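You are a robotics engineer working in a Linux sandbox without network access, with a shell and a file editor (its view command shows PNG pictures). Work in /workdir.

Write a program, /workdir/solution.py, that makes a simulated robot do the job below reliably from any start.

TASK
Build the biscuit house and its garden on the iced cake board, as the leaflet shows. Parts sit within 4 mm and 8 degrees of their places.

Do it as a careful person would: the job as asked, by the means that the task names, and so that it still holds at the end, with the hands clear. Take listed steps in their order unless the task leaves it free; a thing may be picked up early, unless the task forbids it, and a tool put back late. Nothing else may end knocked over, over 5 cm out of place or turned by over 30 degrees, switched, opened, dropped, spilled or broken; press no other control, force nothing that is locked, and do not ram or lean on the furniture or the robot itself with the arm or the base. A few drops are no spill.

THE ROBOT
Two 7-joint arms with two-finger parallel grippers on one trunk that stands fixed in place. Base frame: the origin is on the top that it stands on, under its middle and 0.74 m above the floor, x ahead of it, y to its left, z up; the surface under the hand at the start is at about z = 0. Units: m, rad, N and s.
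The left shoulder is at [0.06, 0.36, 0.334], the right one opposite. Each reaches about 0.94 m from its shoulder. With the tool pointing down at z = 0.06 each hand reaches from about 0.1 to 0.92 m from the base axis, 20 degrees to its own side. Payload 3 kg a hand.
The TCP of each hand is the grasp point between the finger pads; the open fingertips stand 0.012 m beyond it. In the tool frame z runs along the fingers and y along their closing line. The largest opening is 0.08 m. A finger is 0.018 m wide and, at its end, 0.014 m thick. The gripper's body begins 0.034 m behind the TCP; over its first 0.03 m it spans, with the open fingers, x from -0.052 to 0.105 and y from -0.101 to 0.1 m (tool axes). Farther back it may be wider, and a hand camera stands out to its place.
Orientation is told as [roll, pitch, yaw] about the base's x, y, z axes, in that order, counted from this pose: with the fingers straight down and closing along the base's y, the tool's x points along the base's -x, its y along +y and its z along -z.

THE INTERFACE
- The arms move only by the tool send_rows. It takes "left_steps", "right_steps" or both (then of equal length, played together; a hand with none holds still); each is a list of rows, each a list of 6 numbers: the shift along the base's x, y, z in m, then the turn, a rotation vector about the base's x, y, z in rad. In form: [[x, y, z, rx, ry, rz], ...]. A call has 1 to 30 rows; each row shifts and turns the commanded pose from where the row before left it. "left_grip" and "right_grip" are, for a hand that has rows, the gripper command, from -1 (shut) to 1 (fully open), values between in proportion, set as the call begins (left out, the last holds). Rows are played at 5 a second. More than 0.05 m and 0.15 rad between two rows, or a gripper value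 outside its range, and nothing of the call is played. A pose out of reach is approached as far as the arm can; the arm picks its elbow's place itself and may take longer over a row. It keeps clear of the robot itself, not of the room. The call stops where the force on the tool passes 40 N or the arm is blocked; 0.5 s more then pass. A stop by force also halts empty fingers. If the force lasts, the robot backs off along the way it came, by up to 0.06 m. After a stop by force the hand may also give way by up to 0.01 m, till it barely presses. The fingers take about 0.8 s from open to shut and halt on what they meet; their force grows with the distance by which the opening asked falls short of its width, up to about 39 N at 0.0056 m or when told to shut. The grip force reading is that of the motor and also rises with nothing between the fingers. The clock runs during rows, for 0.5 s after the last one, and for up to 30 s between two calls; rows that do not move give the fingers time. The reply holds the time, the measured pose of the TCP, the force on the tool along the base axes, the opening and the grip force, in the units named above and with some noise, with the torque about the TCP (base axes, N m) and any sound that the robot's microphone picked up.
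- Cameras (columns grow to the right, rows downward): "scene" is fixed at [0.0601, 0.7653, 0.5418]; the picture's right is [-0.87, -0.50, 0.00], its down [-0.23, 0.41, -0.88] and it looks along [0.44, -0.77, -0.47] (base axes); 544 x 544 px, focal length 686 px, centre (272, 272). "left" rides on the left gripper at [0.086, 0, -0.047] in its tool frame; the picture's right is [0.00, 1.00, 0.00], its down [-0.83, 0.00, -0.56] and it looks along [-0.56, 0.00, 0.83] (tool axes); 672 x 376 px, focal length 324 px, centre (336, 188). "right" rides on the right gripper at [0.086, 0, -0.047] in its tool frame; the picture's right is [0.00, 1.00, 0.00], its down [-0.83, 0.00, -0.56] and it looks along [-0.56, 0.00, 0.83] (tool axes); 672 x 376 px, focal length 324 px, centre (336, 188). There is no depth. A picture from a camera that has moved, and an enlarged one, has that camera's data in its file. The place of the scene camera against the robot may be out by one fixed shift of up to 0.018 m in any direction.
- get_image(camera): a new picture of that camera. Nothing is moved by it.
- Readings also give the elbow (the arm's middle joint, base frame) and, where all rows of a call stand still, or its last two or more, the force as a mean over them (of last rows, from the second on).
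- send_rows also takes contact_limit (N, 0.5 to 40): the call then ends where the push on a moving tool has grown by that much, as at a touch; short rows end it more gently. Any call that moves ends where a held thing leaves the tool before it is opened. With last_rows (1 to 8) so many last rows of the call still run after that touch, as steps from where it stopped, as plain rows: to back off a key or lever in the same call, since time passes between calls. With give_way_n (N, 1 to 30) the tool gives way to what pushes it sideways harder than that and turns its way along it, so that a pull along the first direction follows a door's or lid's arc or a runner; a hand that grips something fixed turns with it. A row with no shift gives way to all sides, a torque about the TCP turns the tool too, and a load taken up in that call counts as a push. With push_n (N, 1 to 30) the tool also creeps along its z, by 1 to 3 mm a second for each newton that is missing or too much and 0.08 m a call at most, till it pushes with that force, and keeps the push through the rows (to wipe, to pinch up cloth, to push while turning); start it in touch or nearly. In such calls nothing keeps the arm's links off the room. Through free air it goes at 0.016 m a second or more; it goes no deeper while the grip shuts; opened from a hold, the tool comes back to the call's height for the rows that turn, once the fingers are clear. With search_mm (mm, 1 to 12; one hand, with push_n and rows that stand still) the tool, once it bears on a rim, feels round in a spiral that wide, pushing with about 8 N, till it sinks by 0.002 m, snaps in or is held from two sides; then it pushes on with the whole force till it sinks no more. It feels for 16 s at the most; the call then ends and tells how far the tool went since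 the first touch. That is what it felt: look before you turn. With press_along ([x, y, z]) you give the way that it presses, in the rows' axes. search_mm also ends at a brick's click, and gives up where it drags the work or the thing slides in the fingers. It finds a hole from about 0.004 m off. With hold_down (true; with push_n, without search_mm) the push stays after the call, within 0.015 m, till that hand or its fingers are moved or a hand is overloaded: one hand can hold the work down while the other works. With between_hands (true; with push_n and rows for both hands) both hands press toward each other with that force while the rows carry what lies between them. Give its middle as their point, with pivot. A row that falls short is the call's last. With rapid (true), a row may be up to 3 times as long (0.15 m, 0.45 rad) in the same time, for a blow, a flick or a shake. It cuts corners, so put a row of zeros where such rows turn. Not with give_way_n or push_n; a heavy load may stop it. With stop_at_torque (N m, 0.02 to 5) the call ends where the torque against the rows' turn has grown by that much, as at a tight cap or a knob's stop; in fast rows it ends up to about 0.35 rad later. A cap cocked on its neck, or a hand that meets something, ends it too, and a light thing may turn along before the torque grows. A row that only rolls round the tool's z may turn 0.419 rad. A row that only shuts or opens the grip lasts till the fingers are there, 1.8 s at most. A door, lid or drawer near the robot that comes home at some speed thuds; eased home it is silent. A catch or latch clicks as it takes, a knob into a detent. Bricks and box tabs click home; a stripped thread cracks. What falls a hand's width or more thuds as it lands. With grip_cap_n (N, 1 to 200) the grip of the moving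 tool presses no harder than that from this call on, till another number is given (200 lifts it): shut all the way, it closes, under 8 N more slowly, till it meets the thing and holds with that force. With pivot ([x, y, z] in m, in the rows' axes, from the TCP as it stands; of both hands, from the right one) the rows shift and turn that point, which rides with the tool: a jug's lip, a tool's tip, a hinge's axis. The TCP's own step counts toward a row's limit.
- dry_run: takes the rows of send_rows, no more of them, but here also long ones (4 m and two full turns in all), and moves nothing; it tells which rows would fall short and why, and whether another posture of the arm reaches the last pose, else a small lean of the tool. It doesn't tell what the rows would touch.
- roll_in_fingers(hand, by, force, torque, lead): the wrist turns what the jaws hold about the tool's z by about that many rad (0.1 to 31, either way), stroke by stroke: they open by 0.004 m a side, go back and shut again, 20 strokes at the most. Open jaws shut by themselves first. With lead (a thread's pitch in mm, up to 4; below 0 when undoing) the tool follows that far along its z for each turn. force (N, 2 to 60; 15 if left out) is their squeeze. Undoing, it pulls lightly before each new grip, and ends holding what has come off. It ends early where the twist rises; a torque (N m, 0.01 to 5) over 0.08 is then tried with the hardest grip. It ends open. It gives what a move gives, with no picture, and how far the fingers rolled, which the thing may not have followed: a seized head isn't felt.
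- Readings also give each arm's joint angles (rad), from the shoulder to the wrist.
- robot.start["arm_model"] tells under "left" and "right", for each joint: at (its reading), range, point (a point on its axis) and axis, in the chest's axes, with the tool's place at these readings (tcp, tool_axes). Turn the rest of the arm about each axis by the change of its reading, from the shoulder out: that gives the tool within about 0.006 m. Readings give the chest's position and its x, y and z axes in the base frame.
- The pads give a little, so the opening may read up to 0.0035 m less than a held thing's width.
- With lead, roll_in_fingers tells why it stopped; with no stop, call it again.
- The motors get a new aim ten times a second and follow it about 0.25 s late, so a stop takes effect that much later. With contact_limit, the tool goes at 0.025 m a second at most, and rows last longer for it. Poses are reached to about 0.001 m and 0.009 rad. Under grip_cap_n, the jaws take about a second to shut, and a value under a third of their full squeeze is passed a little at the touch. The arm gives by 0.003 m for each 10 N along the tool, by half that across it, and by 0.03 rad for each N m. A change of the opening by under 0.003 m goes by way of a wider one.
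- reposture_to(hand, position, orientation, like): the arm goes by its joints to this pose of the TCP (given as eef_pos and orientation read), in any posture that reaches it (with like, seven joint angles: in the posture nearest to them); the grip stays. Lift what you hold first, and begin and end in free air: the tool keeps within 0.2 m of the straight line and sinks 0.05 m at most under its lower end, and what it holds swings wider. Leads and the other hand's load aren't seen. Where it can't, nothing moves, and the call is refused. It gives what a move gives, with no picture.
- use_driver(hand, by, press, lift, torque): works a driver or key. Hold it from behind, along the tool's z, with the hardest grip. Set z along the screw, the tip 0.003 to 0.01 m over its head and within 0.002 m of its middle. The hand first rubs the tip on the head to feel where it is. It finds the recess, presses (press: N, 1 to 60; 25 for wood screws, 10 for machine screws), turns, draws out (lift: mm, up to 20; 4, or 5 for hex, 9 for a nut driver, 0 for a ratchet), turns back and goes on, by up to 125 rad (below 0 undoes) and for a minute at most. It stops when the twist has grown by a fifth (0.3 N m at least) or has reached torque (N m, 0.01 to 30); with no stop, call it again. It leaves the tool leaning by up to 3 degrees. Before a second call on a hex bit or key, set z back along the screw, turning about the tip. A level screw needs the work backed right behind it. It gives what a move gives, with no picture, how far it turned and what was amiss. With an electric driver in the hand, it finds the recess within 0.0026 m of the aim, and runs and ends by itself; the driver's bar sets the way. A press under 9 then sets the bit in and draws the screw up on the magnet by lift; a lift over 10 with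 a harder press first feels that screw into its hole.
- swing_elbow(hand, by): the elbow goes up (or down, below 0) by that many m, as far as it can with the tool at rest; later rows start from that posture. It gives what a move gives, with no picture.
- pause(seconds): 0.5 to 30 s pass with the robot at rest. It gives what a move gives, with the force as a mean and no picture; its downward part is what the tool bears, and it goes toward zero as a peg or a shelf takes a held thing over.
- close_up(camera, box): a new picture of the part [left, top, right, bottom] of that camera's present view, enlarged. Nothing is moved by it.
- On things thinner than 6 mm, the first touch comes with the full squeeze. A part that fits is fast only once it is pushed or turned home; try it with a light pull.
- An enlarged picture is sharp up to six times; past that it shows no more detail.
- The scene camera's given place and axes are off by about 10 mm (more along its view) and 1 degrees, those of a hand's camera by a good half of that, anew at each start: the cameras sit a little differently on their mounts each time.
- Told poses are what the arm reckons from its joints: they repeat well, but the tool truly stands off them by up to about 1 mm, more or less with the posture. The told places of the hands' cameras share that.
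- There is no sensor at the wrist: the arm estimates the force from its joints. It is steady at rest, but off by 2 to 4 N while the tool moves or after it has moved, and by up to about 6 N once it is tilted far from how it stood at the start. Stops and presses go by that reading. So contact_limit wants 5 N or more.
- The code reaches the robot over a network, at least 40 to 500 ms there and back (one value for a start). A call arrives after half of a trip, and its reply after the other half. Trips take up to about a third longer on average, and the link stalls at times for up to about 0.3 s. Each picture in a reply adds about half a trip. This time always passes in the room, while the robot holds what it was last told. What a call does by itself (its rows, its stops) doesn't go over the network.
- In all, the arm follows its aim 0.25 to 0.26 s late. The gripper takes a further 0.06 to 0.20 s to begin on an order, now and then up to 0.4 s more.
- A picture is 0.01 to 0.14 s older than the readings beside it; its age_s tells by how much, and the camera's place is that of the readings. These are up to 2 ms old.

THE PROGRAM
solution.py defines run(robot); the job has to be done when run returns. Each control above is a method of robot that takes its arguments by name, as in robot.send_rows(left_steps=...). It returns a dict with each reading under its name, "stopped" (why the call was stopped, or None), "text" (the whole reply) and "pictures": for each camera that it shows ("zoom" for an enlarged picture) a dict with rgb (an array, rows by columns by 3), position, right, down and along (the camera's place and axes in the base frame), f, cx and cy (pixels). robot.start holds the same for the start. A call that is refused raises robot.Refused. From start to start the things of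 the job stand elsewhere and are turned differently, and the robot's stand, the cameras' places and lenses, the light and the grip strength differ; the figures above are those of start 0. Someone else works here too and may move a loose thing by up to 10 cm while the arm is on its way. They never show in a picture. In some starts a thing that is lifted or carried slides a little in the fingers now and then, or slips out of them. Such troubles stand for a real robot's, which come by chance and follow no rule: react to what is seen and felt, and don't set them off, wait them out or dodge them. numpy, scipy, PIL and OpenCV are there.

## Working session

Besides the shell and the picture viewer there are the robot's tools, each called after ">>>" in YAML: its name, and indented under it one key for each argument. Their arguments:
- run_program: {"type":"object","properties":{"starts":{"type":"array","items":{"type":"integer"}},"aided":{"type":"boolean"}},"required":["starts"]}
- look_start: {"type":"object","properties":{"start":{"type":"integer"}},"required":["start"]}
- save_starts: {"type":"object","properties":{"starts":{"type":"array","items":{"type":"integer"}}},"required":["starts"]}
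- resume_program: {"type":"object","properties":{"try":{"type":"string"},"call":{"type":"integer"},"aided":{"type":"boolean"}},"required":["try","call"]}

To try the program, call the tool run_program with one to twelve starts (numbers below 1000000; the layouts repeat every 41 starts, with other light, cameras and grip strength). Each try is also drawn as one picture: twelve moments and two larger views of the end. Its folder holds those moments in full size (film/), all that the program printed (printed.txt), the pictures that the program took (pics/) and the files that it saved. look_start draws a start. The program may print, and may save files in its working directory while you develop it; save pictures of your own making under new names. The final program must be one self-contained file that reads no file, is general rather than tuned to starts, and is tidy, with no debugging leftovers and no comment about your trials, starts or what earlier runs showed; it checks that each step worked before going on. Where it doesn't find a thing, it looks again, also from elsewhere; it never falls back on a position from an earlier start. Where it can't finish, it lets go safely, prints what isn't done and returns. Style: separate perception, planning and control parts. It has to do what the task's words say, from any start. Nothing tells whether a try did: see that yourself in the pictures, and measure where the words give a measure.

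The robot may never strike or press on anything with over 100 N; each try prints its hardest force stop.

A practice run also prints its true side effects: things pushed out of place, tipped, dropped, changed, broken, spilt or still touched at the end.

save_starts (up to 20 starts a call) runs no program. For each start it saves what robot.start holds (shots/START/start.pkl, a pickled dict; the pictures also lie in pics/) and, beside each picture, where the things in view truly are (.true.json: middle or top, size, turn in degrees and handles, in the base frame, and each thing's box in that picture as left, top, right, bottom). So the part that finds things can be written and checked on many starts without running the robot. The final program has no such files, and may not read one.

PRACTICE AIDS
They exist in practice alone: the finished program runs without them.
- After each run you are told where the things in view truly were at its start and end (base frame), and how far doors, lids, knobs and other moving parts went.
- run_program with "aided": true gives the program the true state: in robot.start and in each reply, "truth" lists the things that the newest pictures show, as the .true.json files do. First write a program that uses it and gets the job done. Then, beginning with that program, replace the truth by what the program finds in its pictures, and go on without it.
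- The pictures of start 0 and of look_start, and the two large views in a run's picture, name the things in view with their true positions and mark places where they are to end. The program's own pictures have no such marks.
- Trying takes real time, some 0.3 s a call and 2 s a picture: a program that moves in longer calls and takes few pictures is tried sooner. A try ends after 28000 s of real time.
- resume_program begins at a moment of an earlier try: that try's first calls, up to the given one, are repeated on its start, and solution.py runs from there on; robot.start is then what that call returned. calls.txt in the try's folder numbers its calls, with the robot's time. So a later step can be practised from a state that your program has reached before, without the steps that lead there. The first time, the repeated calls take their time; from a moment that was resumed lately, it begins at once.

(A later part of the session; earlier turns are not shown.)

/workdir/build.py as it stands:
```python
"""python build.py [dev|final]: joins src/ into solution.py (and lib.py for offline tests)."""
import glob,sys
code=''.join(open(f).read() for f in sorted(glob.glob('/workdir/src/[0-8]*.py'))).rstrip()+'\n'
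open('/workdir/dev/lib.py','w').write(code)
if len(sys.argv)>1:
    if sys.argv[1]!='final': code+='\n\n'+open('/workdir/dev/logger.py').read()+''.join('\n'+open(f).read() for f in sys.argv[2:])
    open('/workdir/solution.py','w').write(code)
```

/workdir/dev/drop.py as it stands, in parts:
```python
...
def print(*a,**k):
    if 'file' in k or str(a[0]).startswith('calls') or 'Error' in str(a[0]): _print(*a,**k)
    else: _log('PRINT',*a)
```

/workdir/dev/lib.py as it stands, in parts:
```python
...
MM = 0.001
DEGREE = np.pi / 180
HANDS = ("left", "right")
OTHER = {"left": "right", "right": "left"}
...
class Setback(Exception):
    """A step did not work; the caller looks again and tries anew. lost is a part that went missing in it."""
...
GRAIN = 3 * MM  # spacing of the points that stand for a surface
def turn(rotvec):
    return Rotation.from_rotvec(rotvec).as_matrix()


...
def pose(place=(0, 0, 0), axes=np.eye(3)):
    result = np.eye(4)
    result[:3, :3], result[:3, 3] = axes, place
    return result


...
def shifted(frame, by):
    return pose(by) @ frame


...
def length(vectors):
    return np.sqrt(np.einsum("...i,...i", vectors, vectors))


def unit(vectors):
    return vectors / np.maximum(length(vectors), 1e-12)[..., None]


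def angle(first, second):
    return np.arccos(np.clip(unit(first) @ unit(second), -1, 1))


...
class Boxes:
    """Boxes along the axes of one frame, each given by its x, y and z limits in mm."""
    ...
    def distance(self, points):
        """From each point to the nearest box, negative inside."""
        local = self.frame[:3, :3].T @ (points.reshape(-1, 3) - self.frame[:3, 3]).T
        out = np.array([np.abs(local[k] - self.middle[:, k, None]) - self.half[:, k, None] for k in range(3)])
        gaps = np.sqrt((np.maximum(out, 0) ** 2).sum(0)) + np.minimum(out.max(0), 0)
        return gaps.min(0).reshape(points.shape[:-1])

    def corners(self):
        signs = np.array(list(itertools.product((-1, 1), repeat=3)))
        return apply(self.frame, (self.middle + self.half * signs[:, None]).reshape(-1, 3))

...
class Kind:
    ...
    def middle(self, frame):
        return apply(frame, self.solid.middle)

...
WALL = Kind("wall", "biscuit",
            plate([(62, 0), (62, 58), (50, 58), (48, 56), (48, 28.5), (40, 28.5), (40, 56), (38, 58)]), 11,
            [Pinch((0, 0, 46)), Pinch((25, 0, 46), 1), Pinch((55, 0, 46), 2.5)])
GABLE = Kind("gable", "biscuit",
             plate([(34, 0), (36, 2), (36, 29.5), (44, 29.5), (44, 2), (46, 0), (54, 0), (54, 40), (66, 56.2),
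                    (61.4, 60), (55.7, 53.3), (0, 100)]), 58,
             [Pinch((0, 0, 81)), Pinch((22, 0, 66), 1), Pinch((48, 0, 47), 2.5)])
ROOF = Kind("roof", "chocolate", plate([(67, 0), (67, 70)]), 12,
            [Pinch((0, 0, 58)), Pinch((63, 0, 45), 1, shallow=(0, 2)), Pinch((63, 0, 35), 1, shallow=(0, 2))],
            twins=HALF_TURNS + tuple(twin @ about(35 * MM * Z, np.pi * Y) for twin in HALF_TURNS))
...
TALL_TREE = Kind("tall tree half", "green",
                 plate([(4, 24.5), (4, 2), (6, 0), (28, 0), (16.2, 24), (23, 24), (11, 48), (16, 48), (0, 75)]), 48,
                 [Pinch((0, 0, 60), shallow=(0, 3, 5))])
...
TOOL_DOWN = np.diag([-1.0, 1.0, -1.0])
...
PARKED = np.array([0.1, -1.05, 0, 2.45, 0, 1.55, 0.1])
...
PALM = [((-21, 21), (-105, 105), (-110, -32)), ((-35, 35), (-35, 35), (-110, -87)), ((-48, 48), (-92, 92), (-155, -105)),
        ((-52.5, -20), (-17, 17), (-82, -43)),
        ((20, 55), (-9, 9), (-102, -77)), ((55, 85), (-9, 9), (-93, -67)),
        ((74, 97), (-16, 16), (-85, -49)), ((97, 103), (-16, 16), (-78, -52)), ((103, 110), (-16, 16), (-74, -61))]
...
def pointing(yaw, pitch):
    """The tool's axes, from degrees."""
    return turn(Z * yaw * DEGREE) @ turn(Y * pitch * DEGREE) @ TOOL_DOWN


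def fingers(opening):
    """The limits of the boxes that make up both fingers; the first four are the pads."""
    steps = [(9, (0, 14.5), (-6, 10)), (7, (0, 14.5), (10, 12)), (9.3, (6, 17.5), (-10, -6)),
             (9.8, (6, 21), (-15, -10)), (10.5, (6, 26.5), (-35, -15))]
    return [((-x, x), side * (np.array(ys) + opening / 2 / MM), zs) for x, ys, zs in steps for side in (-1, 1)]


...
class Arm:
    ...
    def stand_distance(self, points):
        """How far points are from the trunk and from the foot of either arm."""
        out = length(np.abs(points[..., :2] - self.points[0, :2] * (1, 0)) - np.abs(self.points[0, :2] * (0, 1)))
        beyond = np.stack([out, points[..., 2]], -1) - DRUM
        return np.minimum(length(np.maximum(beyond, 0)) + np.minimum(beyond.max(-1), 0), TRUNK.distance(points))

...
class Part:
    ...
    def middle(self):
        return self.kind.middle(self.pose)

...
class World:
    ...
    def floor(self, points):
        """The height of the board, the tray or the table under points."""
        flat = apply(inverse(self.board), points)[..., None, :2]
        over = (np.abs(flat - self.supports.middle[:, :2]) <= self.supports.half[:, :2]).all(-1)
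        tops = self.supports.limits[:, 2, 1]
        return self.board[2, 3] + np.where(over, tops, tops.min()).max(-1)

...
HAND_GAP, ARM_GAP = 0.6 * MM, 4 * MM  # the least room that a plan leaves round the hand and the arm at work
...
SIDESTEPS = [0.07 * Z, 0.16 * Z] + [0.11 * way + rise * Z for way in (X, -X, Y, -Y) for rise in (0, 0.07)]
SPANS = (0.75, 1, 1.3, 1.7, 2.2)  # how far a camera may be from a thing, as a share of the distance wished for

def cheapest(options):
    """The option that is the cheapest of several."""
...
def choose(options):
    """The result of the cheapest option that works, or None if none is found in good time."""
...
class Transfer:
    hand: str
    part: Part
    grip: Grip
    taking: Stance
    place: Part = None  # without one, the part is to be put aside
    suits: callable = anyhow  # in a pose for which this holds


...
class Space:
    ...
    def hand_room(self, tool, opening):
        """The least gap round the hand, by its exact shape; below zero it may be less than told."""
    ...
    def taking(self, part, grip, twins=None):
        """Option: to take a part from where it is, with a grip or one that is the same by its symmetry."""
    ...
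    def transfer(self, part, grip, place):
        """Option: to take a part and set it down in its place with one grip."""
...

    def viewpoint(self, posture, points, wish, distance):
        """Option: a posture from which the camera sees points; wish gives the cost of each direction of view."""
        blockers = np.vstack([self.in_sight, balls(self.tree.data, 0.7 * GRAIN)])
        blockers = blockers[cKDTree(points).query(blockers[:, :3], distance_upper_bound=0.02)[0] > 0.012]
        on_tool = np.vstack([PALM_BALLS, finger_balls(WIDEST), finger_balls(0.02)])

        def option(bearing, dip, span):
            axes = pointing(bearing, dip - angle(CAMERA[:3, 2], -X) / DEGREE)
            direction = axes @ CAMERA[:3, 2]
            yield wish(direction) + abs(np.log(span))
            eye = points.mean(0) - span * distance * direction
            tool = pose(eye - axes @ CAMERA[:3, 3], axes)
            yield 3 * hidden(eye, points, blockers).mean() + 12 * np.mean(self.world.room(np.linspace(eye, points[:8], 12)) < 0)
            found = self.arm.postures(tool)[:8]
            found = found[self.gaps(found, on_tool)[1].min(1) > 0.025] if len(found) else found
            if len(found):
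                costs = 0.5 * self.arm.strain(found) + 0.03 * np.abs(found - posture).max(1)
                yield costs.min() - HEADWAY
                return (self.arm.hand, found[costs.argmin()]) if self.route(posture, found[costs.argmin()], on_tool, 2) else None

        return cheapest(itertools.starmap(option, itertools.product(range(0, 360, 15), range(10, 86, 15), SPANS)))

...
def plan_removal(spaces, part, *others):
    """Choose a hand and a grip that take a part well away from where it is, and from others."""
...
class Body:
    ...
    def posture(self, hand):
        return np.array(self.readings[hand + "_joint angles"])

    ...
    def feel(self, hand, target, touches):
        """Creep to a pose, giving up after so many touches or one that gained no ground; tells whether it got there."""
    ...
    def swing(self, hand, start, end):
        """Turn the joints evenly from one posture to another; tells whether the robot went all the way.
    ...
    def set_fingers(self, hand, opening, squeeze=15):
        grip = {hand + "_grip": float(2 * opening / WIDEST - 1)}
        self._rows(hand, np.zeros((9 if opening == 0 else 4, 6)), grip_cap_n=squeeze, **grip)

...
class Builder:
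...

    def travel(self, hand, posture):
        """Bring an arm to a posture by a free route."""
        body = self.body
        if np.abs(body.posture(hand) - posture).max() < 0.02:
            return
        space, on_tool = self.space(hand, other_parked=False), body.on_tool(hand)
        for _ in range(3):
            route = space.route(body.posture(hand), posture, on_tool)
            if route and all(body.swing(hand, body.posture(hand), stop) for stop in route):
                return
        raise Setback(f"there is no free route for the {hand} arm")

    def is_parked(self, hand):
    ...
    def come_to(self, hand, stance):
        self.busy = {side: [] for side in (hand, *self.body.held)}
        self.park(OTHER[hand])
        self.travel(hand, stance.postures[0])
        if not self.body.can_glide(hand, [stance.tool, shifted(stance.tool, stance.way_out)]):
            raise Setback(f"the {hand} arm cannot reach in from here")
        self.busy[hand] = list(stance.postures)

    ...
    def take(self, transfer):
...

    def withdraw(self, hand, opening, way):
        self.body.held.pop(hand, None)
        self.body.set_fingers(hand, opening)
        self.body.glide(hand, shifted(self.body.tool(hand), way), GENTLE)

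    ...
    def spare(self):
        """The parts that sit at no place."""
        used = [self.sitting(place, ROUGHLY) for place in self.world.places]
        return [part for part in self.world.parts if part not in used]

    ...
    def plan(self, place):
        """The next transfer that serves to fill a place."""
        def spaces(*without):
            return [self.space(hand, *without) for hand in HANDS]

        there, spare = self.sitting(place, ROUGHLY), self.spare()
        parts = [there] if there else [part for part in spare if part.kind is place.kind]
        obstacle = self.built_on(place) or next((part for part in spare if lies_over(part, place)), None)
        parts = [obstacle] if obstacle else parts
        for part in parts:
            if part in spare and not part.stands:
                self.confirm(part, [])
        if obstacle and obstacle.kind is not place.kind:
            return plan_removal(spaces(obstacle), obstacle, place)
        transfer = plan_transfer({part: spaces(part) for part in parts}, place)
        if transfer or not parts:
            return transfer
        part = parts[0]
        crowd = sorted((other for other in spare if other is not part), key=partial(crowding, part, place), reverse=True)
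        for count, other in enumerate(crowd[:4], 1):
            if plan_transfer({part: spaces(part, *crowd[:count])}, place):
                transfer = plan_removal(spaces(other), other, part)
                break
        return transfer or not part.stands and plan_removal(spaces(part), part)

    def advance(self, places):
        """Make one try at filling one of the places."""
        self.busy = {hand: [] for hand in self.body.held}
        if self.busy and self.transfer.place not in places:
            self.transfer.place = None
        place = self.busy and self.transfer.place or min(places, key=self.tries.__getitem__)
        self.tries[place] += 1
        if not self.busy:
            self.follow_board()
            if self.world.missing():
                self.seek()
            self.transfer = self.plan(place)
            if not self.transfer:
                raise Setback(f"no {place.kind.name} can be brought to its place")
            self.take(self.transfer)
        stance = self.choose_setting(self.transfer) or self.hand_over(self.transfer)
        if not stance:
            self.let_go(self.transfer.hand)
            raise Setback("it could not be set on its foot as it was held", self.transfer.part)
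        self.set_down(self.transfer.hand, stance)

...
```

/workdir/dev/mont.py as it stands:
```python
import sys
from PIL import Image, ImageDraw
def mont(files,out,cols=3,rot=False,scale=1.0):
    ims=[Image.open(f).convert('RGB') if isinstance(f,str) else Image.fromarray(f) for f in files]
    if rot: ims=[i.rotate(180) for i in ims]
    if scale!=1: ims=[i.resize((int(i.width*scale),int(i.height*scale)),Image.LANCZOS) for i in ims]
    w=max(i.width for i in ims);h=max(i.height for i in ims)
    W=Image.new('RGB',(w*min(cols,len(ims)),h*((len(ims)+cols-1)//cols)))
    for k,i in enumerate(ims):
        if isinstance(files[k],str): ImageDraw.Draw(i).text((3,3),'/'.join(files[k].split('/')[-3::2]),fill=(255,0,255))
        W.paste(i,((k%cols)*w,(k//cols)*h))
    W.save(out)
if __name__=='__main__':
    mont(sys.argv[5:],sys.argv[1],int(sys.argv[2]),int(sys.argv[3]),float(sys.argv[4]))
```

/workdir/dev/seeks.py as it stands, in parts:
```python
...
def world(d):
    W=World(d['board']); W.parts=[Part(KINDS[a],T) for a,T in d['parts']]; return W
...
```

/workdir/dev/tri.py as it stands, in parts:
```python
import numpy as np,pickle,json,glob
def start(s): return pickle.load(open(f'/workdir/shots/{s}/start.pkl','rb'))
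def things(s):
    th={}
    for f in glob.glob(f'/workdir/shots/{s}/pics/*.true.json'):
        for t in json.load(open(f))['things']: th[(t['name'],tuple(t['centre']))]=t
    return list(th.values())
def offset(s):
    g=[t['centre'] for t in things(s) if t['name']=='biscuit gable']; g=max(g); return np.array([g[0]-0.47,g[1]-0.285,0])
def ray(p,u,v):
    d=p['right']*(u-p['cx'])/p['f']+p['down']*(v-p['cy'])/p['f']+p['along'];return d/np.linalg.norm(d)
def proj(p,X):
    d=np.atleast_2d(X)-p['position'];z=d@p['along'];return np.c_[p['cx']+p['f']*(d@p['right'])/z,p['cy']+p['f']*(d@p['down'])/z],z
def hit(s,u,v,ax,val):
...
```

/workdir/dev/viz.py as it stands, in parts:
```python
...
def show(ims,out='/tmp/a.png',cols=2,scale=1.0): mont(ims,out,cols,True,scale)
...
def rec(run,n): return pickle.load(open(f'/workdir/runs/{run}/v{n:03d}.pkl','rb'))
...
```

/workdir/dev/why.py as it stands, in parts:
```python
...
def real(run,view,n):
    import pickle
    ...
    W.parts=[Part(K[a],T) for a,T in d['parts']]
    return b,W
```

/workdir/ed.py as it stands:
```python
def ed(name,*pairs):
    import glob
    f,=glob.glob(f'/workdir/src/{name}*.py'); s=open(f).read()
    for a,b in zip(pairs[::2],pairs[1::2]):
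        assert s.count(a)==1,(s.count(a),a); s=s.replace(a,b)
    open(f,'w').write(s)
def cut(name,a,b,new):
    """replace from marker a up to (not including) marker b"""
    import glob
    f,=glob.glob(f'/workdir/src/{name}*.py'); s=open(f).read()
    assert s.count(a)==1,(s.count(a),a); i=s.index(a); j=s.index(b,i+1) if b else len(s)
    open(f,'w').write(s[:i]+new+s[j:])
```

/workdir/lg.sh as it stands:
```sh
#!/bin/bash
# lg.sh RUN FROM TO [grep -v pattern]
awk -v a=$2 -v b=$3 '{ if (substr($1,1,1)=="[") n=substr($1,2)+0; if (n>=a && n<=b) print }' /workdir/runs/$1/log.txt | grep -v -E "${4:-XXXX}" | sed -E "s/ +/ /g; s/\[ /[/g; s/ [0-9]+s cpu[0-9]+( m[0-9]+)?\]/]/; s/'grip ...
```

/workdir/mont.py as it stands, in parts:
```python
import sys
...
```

>>> run_program:
  starts: [212,214,216,219,223,227]
  aided: true

```text
start 212: the program ran to its end; ended at 3007 s after 1326 calls; force stops 0; side effects: none; picture: runs/032_start212/film.png
truly, at the start (base frame, m): biscuit wall middle [0.24, 0.285, 0.039], turned -90.0 degrees; biscuit roof middle [0.332, 0.285, 0.045], turned -90.0 degrees; biscuit gable middle [0.424, 0.285, 0.06], turned -90.0 degrees; biscuit fence middle [0.36, -0.24, 0.027], turned -90.0 degrees; short tree half middle [0.415, -0.24, 0.034], turned -90.0 degrees; tall tree half middle [0.47, -0.24, 0.048], turned -90.0 degrees; biscuit wall middle [0.286, 0.285, 0.039], turned -90.0 degrees; biscuit roof middle [0.378, 0.285, 0.045], turned -90.0 degrees; biscuit gable middle [0.47, 0.285, 0.06], turned -90.0 degrees; biscuit fence middle [0.36, -0.345, 0.027], turned -90.0 degrees; short tree half middle [0.415, -0.345, 0.034], turned -90.0 degrees; tall tree half middle [0.47, -0.345, 0.048], turned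 -90.0 degrees; biscuit door middle [0.305, -0.24, 0.032], turned -90.0 degrees; biscuit chimney middle [0.192, -0.266, 0.021], turned -82.0 degrees; yellow gumdrop middle [0.55, -0.24, 0.009], turned -82.0 degrees; purple gumdrop middle [0.169, -0.139, 0.01], turned 49.0 degrees
truly, at the end (base frame, m): biscuit wall middle [0.39, 0.095, 0.052], turned -180.0 degrees; biscuit roof middle [0.39, 0.024, 0.101], turned 0.0 degrees; biscuit gable middle [0.434, 0.055, 0.073], turned -90.0 degrees; biscuit fence middle [0.257, -0.001, 0.04], turned -90.0 degrees; short tree half middle [0.424, -0.07, 0.047], turned 90.0 degrees; tall tree half middle [0.423, -0.071, 0.061], turned 0.0 degrees; biscuit wall middle [0.391, 0.015, 0.052], turned 180.0 degrees; biscuit roof middle [0.391, 0.085, 0.101], turned 180.0 degrees; biscuit gable middle [0.347, 0.055, 0.073], turned -90.0 degrees; biscuit fence middle [0.258, 0.109, 0.04], turned 90.0 degrees; short tree half middle [0.35, -0.119, 0.047], turned -89.0 degrees; tall tree half middle [0.35, -0.12, 0.061], turned -180.0 degrees; biscuit door middle [0.326, 0.054, 0.045], turned 90.0 degrees; biscuit chimney middle [0.391, 0.055, 0.138], turned -90.0 degrees; yellow gumdrop middle [0.321, -0.046, 0.033], turned -96.0 degrees; purple gumdrop middle [0.27, -0.084, 0.033], turned 45.0 degrees
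calls 1265 views 352 clock 3007.2 cpu 603 MB 503

start 214: the program ran to its end; ended at 2873 s after 1253 calls; force stops 0; side effects: none; picture: runs/032_start214/film.png
truly, at the start (base frame, m): biscuit wall middle [0.24, 0.185, 0.039], turned -90.0 degrees; biscuit roof middle [0.332, 0.185, 0.045], turned -90.0 degrees; biscuit gable middle [0.424, 0.185, 0.06], turned -90.0 degrees; biscuit fence middle [0.36, -0.34, 0.027], turned -90.0 degrees; short tree half middle [0.415, -0.34, 0.034], turned -90.0 degrees; tall tree half middle [0.47, -0.34, 0.048], turned -90.0 degrees; biscuit wall middle [0.286, 0.185, 0.039], turned -90.0 degrees; biscuit roof middle [0.378, 0.185, 0.045], turned -90.0 degrees; biscuit gable middle [0.47, 0.185, 0.06], turned -90.0 degrees; biscuit fence middle [0.36, -0.445, 0.027], turned -90.0 degrees; short tree half middle [0.415, -0.445, 0.034], turned -90.0 degrees; tall tree half middle [0.47, -0.445, 0.048], turned -90.0 degrees; biscuit door middle [0.305, -0.34, 0.032], turned -90.0 degrees; biscuit chimney middle [0.252, -0.384, 0.031], turned 50.0 degrees; yellow gumdrop middle [0.518, -0.456, 0.01], turned -104.0 degrees; purple gumdrop middle [0.245, -0.539, 0.01], turned 157.0 degrees
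truly, at the end (base frame, m): biscuit wall middle [0.39, -0.087, 0.052], turned 180.0 degrees; biscuit roof middle [0.39, -0.017, 0.102], turned -1.0 degrees; biscuit gable middle [0.435, -0.048, 0.073], turned -90.0 degrees; biscuit fence middle [0.258, 0.009, 0.04], turned 90.0 degrees; short tree half middle [0.35, -0.221, 0.047], turned -90.0 degrees; tall tree half middle [0.423, -0.171, 0.061], turned 0.0 degrees; biscuit wall middle [0.39, -0.007, 0.052], turned 179.0 degrees; biscuit roof middle [0.389, -0.077, 0.101], turned 179.0 degrees; biscuit gable middle [0.347, -0.047, 0.073], turned -90.0 degrees; biscuit fence middle [0.257, -0.101, 0.04], turned 90.0 degrees; short tree half middle [0.423, -0.172, 0.047], turned -91.0 degrees; tall tree half middle [0.349, -0.222, 0.061], turned 0.0 degrees; biscuit door middle [0.326, -0.046, 0.045], turned -89.0 degrees; biscuit chimney middle [0.39, -0.047, 0.138], turned 89.0 degrees; yellow gumdrop middle [0.319, -0.145, 0.033], turned -68.0 degrees; purple gumdrop middle [0.269, -0.183, 0.033], turned -147.0 degrees
calls 1189 views 301 clock 2872.5 cpu 424 MB 493

start 216: the program ran to its end; ended at 2586 s after 1011 calls; force stops 0; side effects: none; picture: runs/032_start216/film.png
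truly, at the start (base frame, m): biscuit wall middle [0.24, 0.085, 0.039], turned -90.0 degrees; biscuit roof middle [0.332, 0.085, 0.045], turned -90.0 degrees; biscuit gable middle [0.424, 0.085, 0.06], turned -90.0 degrees; biscuit fence middle [0.36, -0.44, 0.027], turned -90.0 degrees; short tree half middle [0.415, -0.44, 0.034], turned -90.0 degrees; tall tree half middle [0.47, -0.44, 0.048], turned -90.0 degrees; biscuit wall middle [0.286, 0.085, 0.039], turned -90.0 degrees; biscuit roof middle [0.378, 0.085, 0.045], turned -90.0 degrees; biscuit gable middle [0.47, 0.085, 0.06], turned -90.0 degrees; biscuit fence middle [0.36, -0.545, 0.027], turned -90.0 degrees; short tree half middle [0.415, -0.545, 0.034], turned -90.0 degrees; tall tree half middle [0.47, -0.545, 0.048], turned -90.0 degrees; biscuit door middle [0.305, -0.44, 0.032], turned -90.0 degrees; biscuit chimney middle [0.502, -0.64, 0.021], turned 146.0 degrees; yellow gumdrop middle [0.553, -0.575, 0.01], turned 165.0 degrees; purple gumdrop middle [0.197, -0.511, 0.01], turned 151.0 degrees
truly, at the end (base frame, m): biscuit wall middle [0.389, -0.185, 0.052], turned -180.0 degrees; biscuit roof middle [0.332, 0.085, 0.045], turned -90.0 degrees; biscuit gable middle [0.401, 0.055, 0.061], turned -90.0 degrees; biscuit fence middle [0.257, -0.089, 0.04], turned -89.0 degrees; short tree half middle [0.35, -0.32, 0.047], turned -89.0 degrees; tall tree half middle [0.35, -0.321, 0.061], turned 180.0 degrees; biscuit wall middle [0.39, -0.106, 0.052], turned 0.0 degrees; biscuit roof middle [0.186, -0.105, 0.035], turned -90.0 degrees; biscuit gable middle [0.434, 0.045, 0.052], turned -90.0 degrees; biscuit fence middle [0.257, -0.2, 0.04], turned -90.0 degrees; short tree half middle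 [0.422, -0.269, 0.047], turned -90.0 degrees; tall tree half middle [0.423, -0.27, 0.061], turned 180.0 degrees; biscuit door middle [0.326, -0.145, 0.045], turned -90.0 degrees; biscuit chimney middle [0.502, -0.64, 0.021], turned 146.0 degrees; yellow gumdrop middle [0.32, -0.245, 0.033], turned -125.0 degrees; purple gumdrop middle [0.27, -0.283, 0.033], turned 175.0 degrees
calls 954 views 249 clock 2585.8 cpu 599 MB 492

start 219: the program ran to its end; ended at 3234 s after 1269 calls; force stops 0; side effects: none; picture: runs/032_start219/film.png
truly, at the start (base frame, m): biscuit wall middle [0.24, 0.285, 0.039], turned -90.0 degrees; biscuit roof middle [0.332, 0.285, 0.045], turned -90.0 degrees; biscuit gable middle [0.424, 0.285, 0.06], turned -90.0 degrees; biscuit fence middle [0.36, -0.24, 0.027], turned -90.0 degrees; short tree half middle [0.415, -0.24, 0.034], turned -90.0 degrees; tall tree half middle [0.47, -0.24, 0.048], turned -90.0 degrees; biscuit wall middle [0.286, 0.285, 0.039], turned -90.0 degrees; biscuit roof middle [0.378, 0.285, 0.045], turned -90.0 degrees; biscuit gable middle [0.47, 0.285, 0.06], turned -90.0 degrees; biscuit fence middle [0.36, -0.345, 0.027], turned -90.0 degrees; short tree half middle [0.415, -0.345, 0.034], turned -90.0 degrees; tall tree half middle [0.47, -0.345, 0.048], turned -90.0 degrees; biscuit door middle [0.305, -0.24, 0.032], turned -90.0 degrees; biscuit chimney middle [0.197, -0.411, 0.021], turned -55.0 degrees; yellow gumdrop middle [0.187, -0.254, 0.01], turned 140.0 degrees; purple gumdrop middle [0.343, -0.461, 0.009], turned -31.0 degrees
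truly, at the end (base frame, m): biscuit wall middle [0.236, 0.287, 0.039], turned -90.0 degrees; biscuit roof middle [0.332, 0.285, 0.045], turned -90.0 degrees; biscuit gable middle [0.424, 0.285, 0.06], turned -90.0 degrees; biscuit fence middle [0.255, 0.112, 0.04], turned 89.0 degrees; short tree half middle [0.418, -0.071, 0.047], turned -92.0 degrees; tall tree half middle [0.512, -0.041, 0.009], turned 175.0 degrees; biscuit wall middle [0.264, 0.281, 0.036], turned -90.0 degrees; biscuit roof middle [0.378, 0.285, 0.045], turned -90.0 degrees; biscuit gable middle [0.47, 0.286, 0.06], turned -90.0 degrees; biscuit fence middle [0.252, 0.003, 0.04], turned 88.0 degrees; short tree half middle [0.343, -0.12, 0.047], turned 89.0 degrees; tall tree half middle [0.345, -0.12, 0.061], turned 0.0 degrees; biscuit door middle [0.323, 0.056, 0.045], turned -92.0 degrees; biscuit chimney middle [0.193, -0.414, 0.021], turned -51.0 degrees; yellow gumdrop middle [0.316, -0.045, 0.033], turned -65.0 degrees; purple gumdrop middle [0.264, -0.081, 0.033], turned -119.0 degrees
calls 1219 views 349 clock 3233.9 cpu 1791 MB 576

start 223: the program ran to its end; ended at 2423 s after 1038 calls; force stops 0; side effects: none; picture: runs/032_start223/film.png
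truly, at the start (base frame, m): biscuit wall middle [0.24, 0.285, 0.039], turned -90.0 degrees; biscuit roof middle [0.332, 0.285, 0.045], turned -90.0 degrees; biscuit gable middle [0.424, 0.285, 0.06], turned -90.0 degrees; biscuit fence middle [0.36, -0.24, 0.027], turned -90.0 degrees; short tree half middle [0.415, -0.24, 0.034], turned -90.0 degrees; tall tree half middle [0.47, -0.24, 0.048], turned -90.0 degrees; biscuit wall middle [0.286, 0.285, 0.039], turned -90.0 degrees; biscuit roof middle [0.378, 0.285, 0.045], turned -90.0 degrees; biscuit gable middle [0.47, 0.285, 0.06], turned -90.0 degrees; biscuit fence middle [0.36, -0.345, 0.027], turned -90.0 degrees; short tree half middle [0.415, -0.345, 0.034], turned -90.0 degrees; tall tree half middle [0.47, -0.345, 0.048], turned -90.0 degrees; biscuit door middle [0.305, -0.24, 0.032], turned -90.0 degrees; biscuit chimney middle [0.555, -0.202, 0.021], turned 81.0 degrees; purple gumdrop middle [0.566, -0.313, 0.01], turned -44.0 degrees; biscuit house leaflet middle [0.62, 0.185, 0.133], turned -90.0 degrees
truly, at the end (base frame, m): biscuit wall middle [0.39, 0.015, 0.052], turned -180.0 degrees; biscuit roof middle [0.39, 0.025, 0.101], turned 0.0 degrees; biscuit gable middle [0.434, 0.055, 0.073], turned 90.0 degrees; biscuit fence middle [0.257, 0.11, 0.04], turned -90.0 degrees; short tree half middle [0.423, -0.071, 0.047], turned 91.0 degrees; tall tree half middle [0.35, -0.119, 0.061], turned 0.0 degrees; biscuit wall middle [0.39, 0.095, 0.052], turned -179.0 degrees; biscuit roof middle [0.522, 0.144, 0.027], turned -90.0 degrees; biscuit gable middle [0.347, 0.055, 0.073], turned -90.0 degrees; biscuit fence middle [0.257, 0.0, 0.04], turned 90.0 degrees; short tree half middle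 [0.35, -0.12, 0.047], turned -89.0 degrees; tall tree half middle [0.423, -0.07, 0.061], turned -179.0 degrees; biscuit door middle [0.326, 0.055, 0.045], turned -89.0 degrees; biscuit chimney middle [0.555, -0.202, 0.021], turned 81.0 degrees; yellow gumdrop middle [0.321, -0.045, 0.033], turned -178.0 degrees; purple gumdrop middle [0.271, -0.083, 0.033], turned 54.0 degrees
calls 990 views 268 clock 2422.9 cpu 487 MB 658

start 227: the program ran to its end; ended at 2067 s after 905 calls; force stops 0; side effects: none; picture: runs/032_start227/film.png
truly, at the start (base frame, m): biscuit wall middle [0.24, 0.285, 0.039], turned -90.0 degrees; biscuit roof middle [0.332, 0.285, 0.045], turned -90.0 degrees; biscuit gable middle [0.424, 0.285, 0.06], turned -90.0 degrees; biscuit fence middle [0.36, -0.24, 0.027], turned -90.0 degrees; short tree half middle [0.415, -0.24, 0.034], turned -90.0 degrees; tall tree half middle [0.47, -0.24, 0.048], turned -90.0 degrees; biscuit wall middle [0.286, 0.285, 0.039], turned -90.0 degrees; biscuit roof middle [0.378, 0.285, 0.045], turned -90.0 degrees; biscuit gable middle [0.47, 0.285, 0.06], turned -90.0 degrees; biscuit fence middle [0.36, -0.345, 0.027], turned -90.0 degrees; short tree half middle [0.415, -0.345, 0.034], turned -90.0 degrees; tall tree half middle [0.47, -0.345, 0.048], turned -90.0 degrees; biscuit door middle [0.305, -0.24, 0.032], turned -90.0 degrees; biscuit chimney middle [0.211, -0.363, 0.025], turned -12.0 degrees; yellow gumdrop middle [0.171, -0.294, 0.01], turned -125.0 degrees; purple gumdrop middle [0.55, -0.174, 0.01], turned -109.0 degrees
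truly, at the end (base frame, m): biscuit wall middle [0.39, 0.095, 0.052], turned -180.0 degrees; biscuit roof middle [0.39, 0.026, 0.102], turned 0.0 degrees; biscuit gable middle [0.434, 0.056, 0.073], turned 91.0 degrees; biscuit fence middle [0.258, 0.111, 0.04], turned 90.0 degrees; short tree half middle [0.423, -0.069, 0.047], turned 90.0 degrees; tall tree half middle [0.423, -0.07, 0.061], turned 0.0 degrees; biscuit wall middle [0.39, 0.015, 0.052], turned -180.0 degrees; biscuit roof middle [0.39, 0.086, 0.102], turned 0.0 degrees; biscuit gable middle [0.347, 0.056, 0.073], turned -90.0 degrees; biscuit fence middle [0.258, 0.0, 0.04], turned 90.0 degrees; short tree half middle [0.349, -0.12, 0.047], turned 90.0 degrees; tall tree half middle [0.35, -0.12, 0.061], turned -180.0 degrees; biscuit door middle [0.326, 0.055, 0.045], turned 90.0 degrees; biscuit chimney middle [0.39, 0.056, 0.138], turned 90.0 degrees; yellow gumdrop middle [0.32, -0.045, 0.033], turned 101.0 degrees; purple gumdrop middle [0.27, -0.083, 0.033], turned -110.0 degrees
calls 860 views 220 clock 2067.4 cpu 277 MB 534
```

```bash
cd /workdir; python dev/story.py 032 2>&1 | cut -c1-330 | grep -E "==|SKIP|did not|could not|met some"; grep -c DROP runs/032*/log.txt; grep -l -E "leant|hardest press" runs/032*/log.txt; for r in 216 219 223; do grep -B12 "SKIP" runs/032_start$r/log.txt | grep -E "view|SKIP|fit_rest" | sed -E "s/ +/ /g; s/ [0-9]+s cpu[0-9]+ m[0-9]+//; s/eye.*//" | awk '/SKIP/{if(!s[$NF]++){print a; print b; print c; print}} {a=b;b=c;c=$0}' | cut -c1-140; done
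```

```text
== 032_start212
 590 tall: !592 slipped out of finge, S ta 180/-73 sup0.88, r[6 0 58] H letgo !629 could not be set on , S ta -180/-74, l[3 -0 59] H letgo !664 could not be set on , S ta -180/73, l[-20 -4 1] !697 slipped out of finge, S ta 92/-20, r[19 10 3] H ta>p, r[3 0 29] fe>p, 
 839 fence: !841 slipped out of finge, S fe 58/-0, l[0 7 32] H letgo !905 could not be set on , S fe 90/-1, l[0 11 3] H fe>p, l[0 12 3] H fe>p, l[0 0 19] 
== 032_start214
 311 roof: !313 slipped out of finge, S ro -30/-0 sup0.85, r[64 0 48] ro>p, l[65 0 33] !368 fingers did not get , l[9 -6 35] ro>p, l[65 0 33] !425 is not quite where w, l[-1 0 41] ch>p, r[0 0 44] sh>p, 
 647 tall: !649 slipped out of finge, S ta 90/0, r[2 0 68] ta>p, r[0 12 28] !721 fingers did not get , r[0 12 28] !746 fingers did not get , r[0 12 3] H ta>p, r[3 0 29] fe>p, 
 847 fence: !849 slipped out of finge, S fe 0/0, r[27 0 28] fe>p, l[-3 0 29] !908 fingers did not get , l[27 0 28] fe>p, r[0 0 19] or>p, 
== 032_start216
 169 gable: !171 slipped out of finge, S ga 59/1, r[63 0 48] ro>a, !211 there is no free rou, !211 there is no free rou, !211 there is no free rou, !211 there is no free rou, !211 there is no free rou, SKIP !227 no gable can be brou, SKIP !234 no gable can be brou, l[1 0 36] do>p, 
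== 032_start219
 105 wall: !107 slipped out of finge, S wa 113/0 sup0.85, l[-61 -7 29] !151 fingers did not get , S wa None, S wa 9/-0, !213 no wall can be broug, !219 no wall can be broug, !225 no wall can be broug, SKIP !231 no wall can be broug, SKIP !237 no wall can be broug, l[0 0 27] do>p, l[1 0 40] 
 444 tall: !446 slipped out of finge, S ta 179/-74 sup0.89, l[6 0 62] H letgo !481 could not be set on , S ta -0/0, l[0 0 63] ta>p, r[20 2 1] !538 slipped out of finge, S ta 99/-30 sup0.86, l[19 12 2] !568 fingers did not get , r[-18 10 3] !598 fingers did not get , l[-19 12 2] !636 fingers did not get , l[0 0 31] sh>p, r[-18 9 
 833 fence: !835 slipped out of finge, S fe 1/0 sup0.85, l[0 0 27] !875 fingers did not get , l[0 0 27] fe>p, r[1 0 27] !930 fingers did not get , l[1 0 27] !948 fingers did not get , r[-2 0 30] fe>p, l[0 0 19] or>p, 
== 032_start223
 389 roof: !391 slipped out of finge, S ro None, S ro 135/-0, !458 no roof can be broug, S ro 94/0 sup0.65, r[-15 6 35] ro>p, !499 has slid in fingers, ro>p, !521 no roof can be broug, SKIP !529 no roof can be broug, l[1 0 40] sh>p, r[1 0 40] sh>p, r[0 0 63] ta>p, 
== 032_start227
runs/032_start212/log.txt:9
runs/032_start214/log.txt:10
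runs/032_start216/log.txt:8
runs/032_start219/log.txt:11
runs/032_start223/log.txt:8
runs/032_start227/log.txt:7
[224] view 75 left f 521 
[227] view 76 left f 656 
[227] fit_resting gable [472.7 45.4 19.6] [ 46.7 0.1 -90. ] sup 0.95 n 365 rough 0.19 doubt 0.66
[227] SKIP gable
[229] view 81 left f 576 
[231] view 82 left f 634 
[231] fit_resting wall [288.9 281. 19.8] [-59.5 0.1 90. ] sup 1.00 n 204 rough 0.12 doubt 0.70
[231] SKIP wall
[784] view 231 left f 1197 
[784] fit_resting tall tree half [508.7 -77.6 9.6] [ 93.3 -16.3 174.3] sup 0.99 n 310 rough 0.14 doubt 0.69
[789] view 232 left f 324 
[789] SKIP tall tree half
[527] view 158 left f 605 
[529] view 159 left f 732 
[529] fit_resting roof [547.9 142.7 52.1] [134.4 -0.3 -90. ] sup 0.99 n 457 rough 0.26 doubt 0.63
[529] SKIP roof
```

```bash
cd /workdir; python - <<'E'
import sys; sys.path.insert(0,'/workdir/dev')
from viz import *
L=[('032_start216',75),('032_start216',76),('032_start219',81),('032_start219',82),('032_start219',231),('032_start219',232),('032_start223',158),('032_start223',159)]
show([cv2.resize(cv2.imdecode(rec(r,n)['picture']['rgb'],1),(672,376)) for r,n in L],cols=3,scale=.8)
E
./lg.sh 032_start216 200 212 zzzz 170 | grep -v "view" | head -24; ./lg.sh 032_start219 138 152 zzzz 190 | grep -v "repost\|view"
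```

```text
[200] repost right [0.84 0.33 0.18 2.03 -0.1 0.78 -0.49] dq 0.00 [-0.7 0.7 -1.3] w 0.0057 
[201] repost right [0.89 -0.07 0.32 2.91 0.07 0.3 -0.42] dq 0.01 [-0.5 -0.3 -0.4] w 0.0057 
[203] repost left [0.43 -0.13 0.18 1.94 0.08 1.61 -1.26] dq 0.02 [0.2 -1.2 0.3] w 0.0 
[204] repost left [0.75 0.78 0.35 1.42 0.16 1.67 -2.61] dq 0.02 [-0.4 -1.2 -0.2] w 0.0 
[205] track roof [68, 69] [184.6 -104.3 56.4] [0.1 -0.2 90.2] sup 1.00 n 233 rough 0.05 doubt 1.38 moved [1. 0.3 -0.6] [0.4 -0.2 0. ]
[206] rows right 8 [0.5 -0.8 -38.4 -2.3 -7.5 -2. ] -> [0.1848, -0.0431, 0.0661] [0.0, 0.002, 1.57] F [1.4, 2.5, -0.9] w 0.0057 16.5 
[207] rows right 10 [0.4 -0.2 -17.6 -2.4 -7.7 -2. ] {lim: 7} -> [0.1855, -0.0429, 0.0484] [-0.016, 0.007, 1.571] F [0.6, 1.3, -1.2] w 0.0057 16.8 
[208] rows right 4 [0. 0. 0. 0. 0. 0.] {cap: 15, 'right_grip': -0.68} -> [0.1854, -0.0429, 0.0484] [-0.014, 0.007, 1.571] F [0.3, 1.2, -0.3] w 0.0126 0.0 
[209] rows right 14 [0. -0. 70. 0. 0. 0.] -> [0.1853, -0.0431, 0.118] [-0.014, 0.007, 1.571] F [0.1, 0.4, 1.2] w 0.0126 0.0 
[211] track roof [70, 71] [185.9 -104.8 -0.3] [0.2 -0. 90.1] sup 0.99 n 340 rough 0.04 doubt 0.79 moved [0.4 -0.6 -0.5] [0.5 0.1 0. ]
[211] >> advance gable 2
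[211] !! advance there is no free route for the right arm
[211] PRINT At the gable: there is no free route for the right arm.
[211] >> advance gable 2
[211] !! advance there is no free route for the right arm
[211] PRINT At the gable: there is no free route for the right arm.
[211] >> advance gable 2
[211] !! advance there is no free route for the right arm
[211] PRINT At the gable: there is no free route for the right arm.
[211] >> advance gable 2
[211] !! advance there is no free route for the right arm
[211] PRINT At the gable: there is no free route for the right arm.
[211] >> advance gable 2
[211] !! advance there is no free route for the right arm
[139] fit_resting wall [288.9 281. 19.8] [59.6 -0.1 -89.9] sup 1.00 n 205 rough 0.13 doubt 0.70
[139] >> take left [288.9 281. 19.8] [-59.6 0.1 90.1] grip [-61. -7. 29.] tool [-25. 35. -112.] q [0.7 0.3 0.1 2.7 -0.5 0.9 -0.6]
[140] rows left 4 [0. 0. 0. 0. 0. 0.] {cap: 15, 'left_grip': 0.85} -> [0.3171, 0.376, 0.1336] [0.002, -0.539, -2.096] F [-0.8, 0.6, -1.4] w 0.074 0.0 
[140] >> come_to left [268. 222.7 42.8] [-25. 35. -112.] goal [295.9 277.8 19.8] [-59.6 0.1 83.1]
[144] rows left 30 [-11.1 33.9 -39. 0.3 3.1 -1.9] {lim: 7} -> [0.2711, 0.208, 0.0595] [-0.454, 0.611, -1.962] F [-1.7, -0.7, 1.3] w 0.074 0.2 TOUCH row 28
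[145] rows left 4 [0. 0. 0. 0. 0. 0.] {cap: 15, 'left_grip': 0.85} -> [0.271, 0.208, 0.0596] [-0.454, 0.611, -1.962] F [-1.4, -0.1, 1.3] w 0.074 0.0 
[146] rows left 9 [9.5 -26.7 31.3 0. 0. 0. ] -> [0.2818, 0.1805, 0.09] [-0.45, 0.611, -1.96] F [-0.2, 1.6, -1.4] w 0.074 0.1 
[151] fit_resting wall [289.1 281.5 20.3] [-59.4 0.6 90.1] sup 0.98 n 224 rough 0.12 doubt 0.78
[151] !! take the fingers did not get round it
[151] !! advance the fingers did not get round it
[151] PRINT At the wall: the fingers did not get round it.
[151] >> advance wall 2
```

View /tmp/a.png

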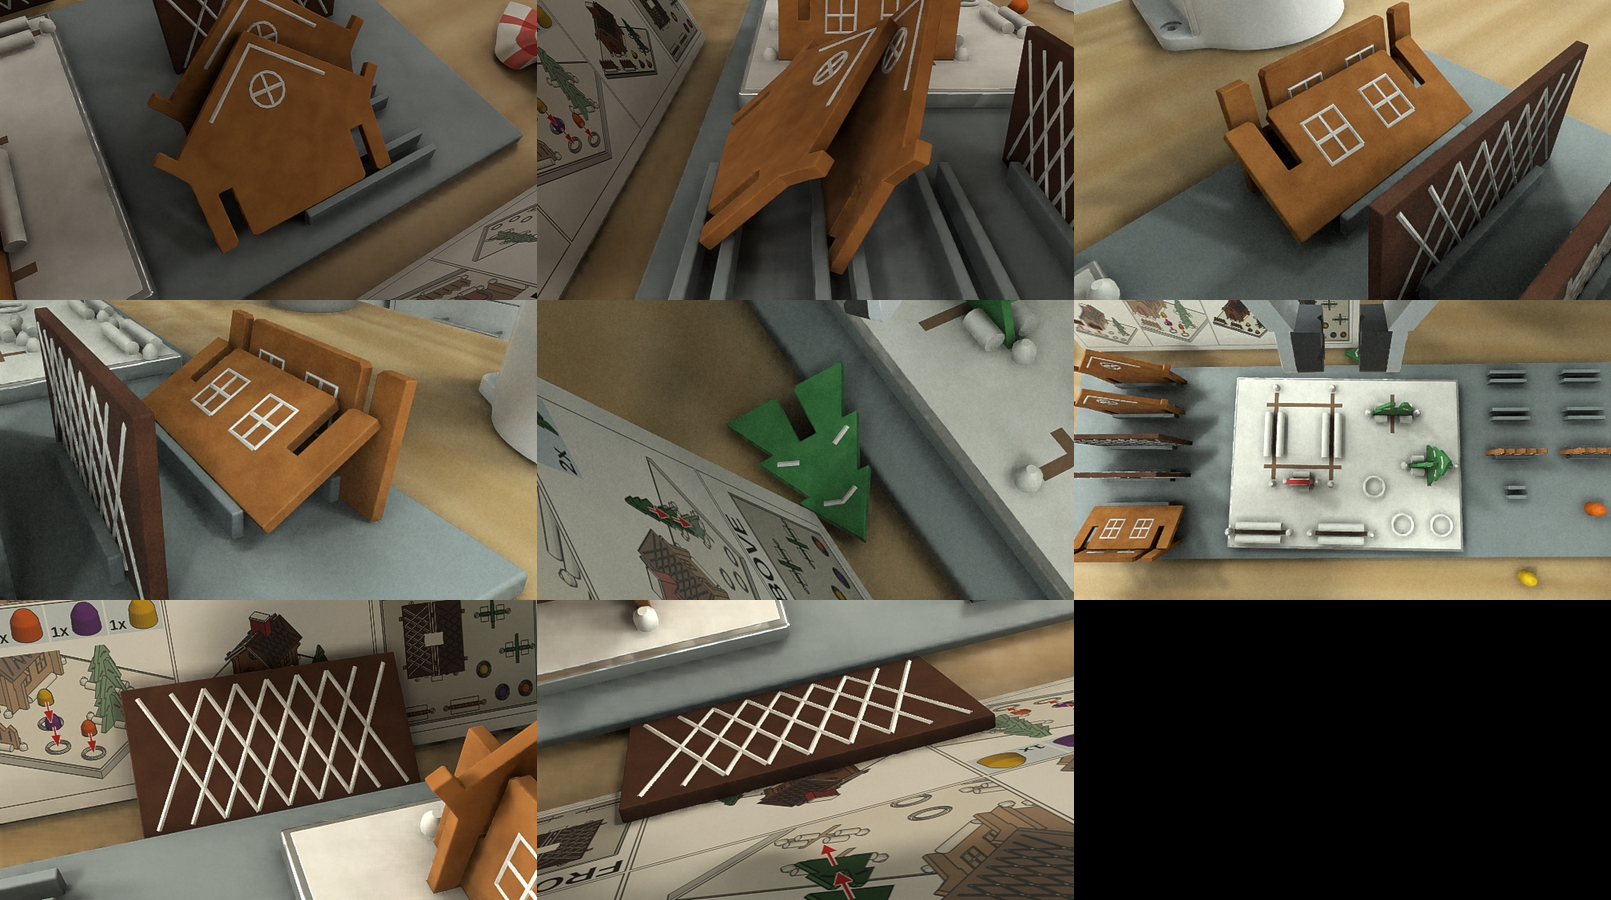

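```bash
cd /workdir; cp -r src /tmp/src_v032; sed -n '/^class World/,/^class View/p' src/30_see.py | head -70; grep -n "^GRAIN" src/*; grep -n "arm_model\|resume" dev/logger.py dev/*.py | head
```

```text
class World:
    """What is known of the board, the parts and the room."""

    def __init__(self, board):
        self.board = board
        self.parts = []
        self.tried = []  # tool poses in which the fingers have reached for a part; another try is to differ
        self.steps = [[Part(kind, board @ frame) for kind, frame in step] for step in LEAFLET]
        self.places = [place for step in self.steps for place in step]
        self.slots = [Part(kind, board @ frame) for kind, frame in SLOTS]
        self.fixtures = apply(board, np.vstack([ICING, SLOT_RAILS]))
        self.sheet = apply(board, SHEET)
        self.supports = Boxes(SUPPORTS, board)
        self.furniture = [Boxes(FURNITURE, board), Boxes(LEAFLET_ZONE, board @ LEAFLET_STAND)]
        self.area = Boxes(WORK_AREA, board)

    def slide_board(self, motion, but):
        """Move what is on the board, but for one part, as the board has slid on its tray."""
        for part in self.places + self.parts:
            if part is not but and self.floor(part.middle) == self.board[2, 3]:
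                part.pose = motion @ part.pose
        self.sheet, self.fixtures[:len(ICING)] = apply(motion, self.sheet), apply(motion, self.fixtures[:len(ICING)])

    def cloud(self, *without):
        """Points on all the small things."""
        return np.vstack([self.fixtures] + [part.skin for part in self.parts if part not in without])

    def room(self, points):
        """How far points are from the furniture."""
        return np.min([boxes.distance(points) for boxes in self.furniture], 0)

    def floor(self, points):
        """The height of the board, the tray or the table under points."""
        flat = apply(inverse(self.board), points)[..., None, :2]
        over = (np.abs(flat - self.supports.middle[:, :2]) <= self.supports.half[:, :2]).all(-1)
        tops = self.supports.limits[:, 2, 1]
        return self.board[2, 3] + np.where(over, tops, tops.min()).max(-1)

    def missing(self):
        """A kind for each part whose place is not known."""
        return list((Counter(kind for kind, _ in PLACES) - Counter(part.kind for part in self.parts)).elements())


class View:
src/00_head.py:42:GRAIN = 3 * MM  # spacing of the points that stand for a surface
dev/base0.py:31:        p['read'] = {k: v for k, v in s.last.items() if k not in ('pictures', 'text', 'truth', 'arm_model')}
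dev/kin0.py:7:        m = start['arm_model'][h]; c = np.array(start['chest position'])
dev/lib.py:461:        model = start["arm_model"][hand]
```

```bash
cd /workdir; cat > /tmp/e.py <<'E'
from ed import *
ed('40','''    grip: Grip
    taking: Stance
''','''    grip: Grip  # without one, the part is pushed along the stance's way out
    taking: Stance
''','''    def viewpoint(self, posture''','''    def slides(self, part, way):
        """Whether a part can be pushed along, brushing at most what it rests against."""
        skin = part.skin[::3]
        passed = skin + np.linspace(0 * way, way, int(length(way) / GRAIN))[:, None]
        core = passed + 0.15 * (part.middle - skin) + 3 * MM * Z
        return ((self.world.floor(passed) <= np.maximum(self.world.floor(skin), skin[:, 2] + 1.5 * MM)).all()
                and self.world.room(core).min() > 0 and self.world.area.distance(part.middle + way) < 0
                and self.tree.query(core, distance_upper_bound=1.5 * MM)[0].min() == np.inf)

    def shove(self, part):
        """Option: to push a fallen part along with the shut fingers, to where there is more room round it."""
        def room_round(points):
            return min(self.tree.query(points + 0.03 * Z)[0].min(), self.world.room(points).min(),
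                       self.arm.stand_distance(points).min() - 0.06, 0.05)

        def from_behind(way, yaw, pitch, depth):
            yield 1 / depth
            axes, skin = pointing(yaw, pitch), part.skin
            tool = pose(part.middle, axes)
            tool = shifted(tool, (part.middle[2] - depth * MM - Boxes(fingers(0), tool).corners()[:, 2].min()) * Z)
            while Boxes(PALM + fingers(0), tool).distance(skin).min() < 4 * MM:
                tool, way = shifted(tool, -GRAIN * unit(way)), way + GRAIN * unit(way)
            if all(self.hand_room(shifted(tool, share * way), 0) > HAND_GAP for share in np.linspace(0, 1, 20)):
                stance = yield from self.stance(tool, (0, 0), -0.065 * axes[:, 2], way)
                return stance and Transfer(self.arm.hand, part, None, stance)

        def option(bearing, distance):
            way = turn(Z * bearing * DEGREE) @ X * distance
            room = room_round(part.points + way)
            yield 5 * distance + 80 * (0.05 - room)
            if room > room_round(part.points) + 0.01 and self.slides(part, way):
                return (yield from cheapest(from_behind(way, bearing + yaw, pitch, depth) for yaw in range(0, 360, 90)
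                                            for pitch in (0, -25, 25, 50) for depth in (8, 1.5)))

        level = np.arctan2(part.pose[0, 1], -part.pose[1, 1]) / DEGREE  # the bearing of a level line on its face
        return cheapest(option(level + by, distance) for by in range(0, 360, 15) for distance in SHOVES)

    def viewpoint(self, posture''','''SPANS = (''','''SHOVES = (0.04, 0.07, 0.1, 0.14, 0.19, 0.27)  # how far a part may be pushed along
SPANS = (''')
ed('60','''        return transfer or not part.stands and plan_removal(spaces(part), part)
''','''        return (transfer or not part.stands and plan_removal(spaces(part), part)
                or choose(space.shove(one) for one in parts if angle(one.pose[:3, 2], Z) > 15 * DEGREE
                          for space in spaces(one)))
''','''    def withdraw(self, hand''','''    def shove(self, transfer):
        """Push a part that no grip fits along; it then has to be found anew."""
        body, hand, stance = self.body, transfer.hand, transfer.taking
        body.set_fingers(hand, 0)
        self.come_to(hand, stance)
        self.world.tried.append(stance.tool)
        if body.feel(hand, stance.tool, 2):
            body.feel(hand, shifted(stance.tool, stance.way_out), 2)
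            transfer.part.pose = shifted(transfer.part.pose, (body.tool(hand) - stance.tool)[:3, 3])
        self.withdraw(hand, 0, stance.way_in)
        raise Setback("it had to be pushed clear first", transfer.part)

    def withdraw(self, hand''','''            self.take(self.transfer)
''','''            if not self.transfer.grip:
                self.shove(self.transfer)
            self.take(self.transfer)
''','''    def travel(self, hand, posture):
        """Bring an arm to a posture by a free route."""
        body = self.body
        if np.abs(body.posture(hand) - posture).max() < 0.02:
            return
        space, on_tool = self.space(hand, other_parked=False), body.on_tool(hand)
        for _ in range(3):
            route = space.route(body.posture(hand), posture, on_tool)
            if route and all(body.swing(hand, body.posture(hand), stop) for stop in route):
                return
        raise Setback(f"there is no free route for the {hand} arm")
''','''    def follow_route(self, hand, posture):
        """Bring an arm to a posture by a free route; tells whether there was one."""
        body = self.body
        if np.abs(body.posture(hand) - posture).max() < 0.02:
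            return True
        space, on_tool = self.space(hand, other_parked=False), body.on_tool(hand)
        routes = (space.route(body.posture(hand), posture, on_tool) for _ in range(3))
        return any(route and all(body.swing(hand, body.posture(hand), stop) for stop in route) for route in routes)

    def travel(self, hand, posture):
        """Bring an arm to a posture; if the other one is in the way and free to go, park that first."""
        other = OTHER[hand]
        if not (self.follow_route(hand, posture)
                or other not in self.busy and self.follow_route(other, PARKED) and self.follow_route(hand, posture)):
            raise Setback(f"there is no free route for the {hand} arm")
''')
E
python - < /tmp/e.py; python build.py; cat > dev/stuck.py <<'E'
import sys; sys.path.insert(0,'/workdir/dev')
from why import *
CASES=(('029_start85',78,GABLE),('029_start85',148,TALL_TREE),('029_start86',178,ROOF),('032_start216',77,GABLE),('032_start219',83,WALL),('032_start219',232,TALL_TREE),('032_start223',160,ROOF))
if __name__=='__main__':
  for run,v,kind in CASES:
    b,W=real(run,v,int(run.split('start')[1])%41); t=time.time()
    ps=[p for p in b.spare() if p.kind is kind and angle(p.pose[:3,2],Z)>15*DEGREE]
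    r=choose(b.space(h,p).shove(p) for p in ps for h in HANDS)
    print(run,kind.name,'%.0fs'%(time.time()-t),r and (r.hand,(r.part.middle*1e3).round(),fmt(r.taking.tool@pose(axes=TOOL_DOWN)),(r.taking.way_out*1e3).round()),flush=True)
E
python dev/stuck.py
```

```text
029_start85 gable 1s None
029_start85 tall tree half 16s ('right', array([ 435., -110.,   36.]), '[373.3 -78.6  46.3] [ 0.   0.  62.8]', array([124., -63.,   0.]))
029_start86 roof 1s None
032_start216 gable 11s ('left', array([436.,  45.,  54.]), '[414.5 -35.8  64.4] [  0.    0.  -15.1]', array([ 40., 149.,   0.]))
032_start219 wall 3s None
032_start219 tall tree half 7s None
032_start223 roof 2s None
```

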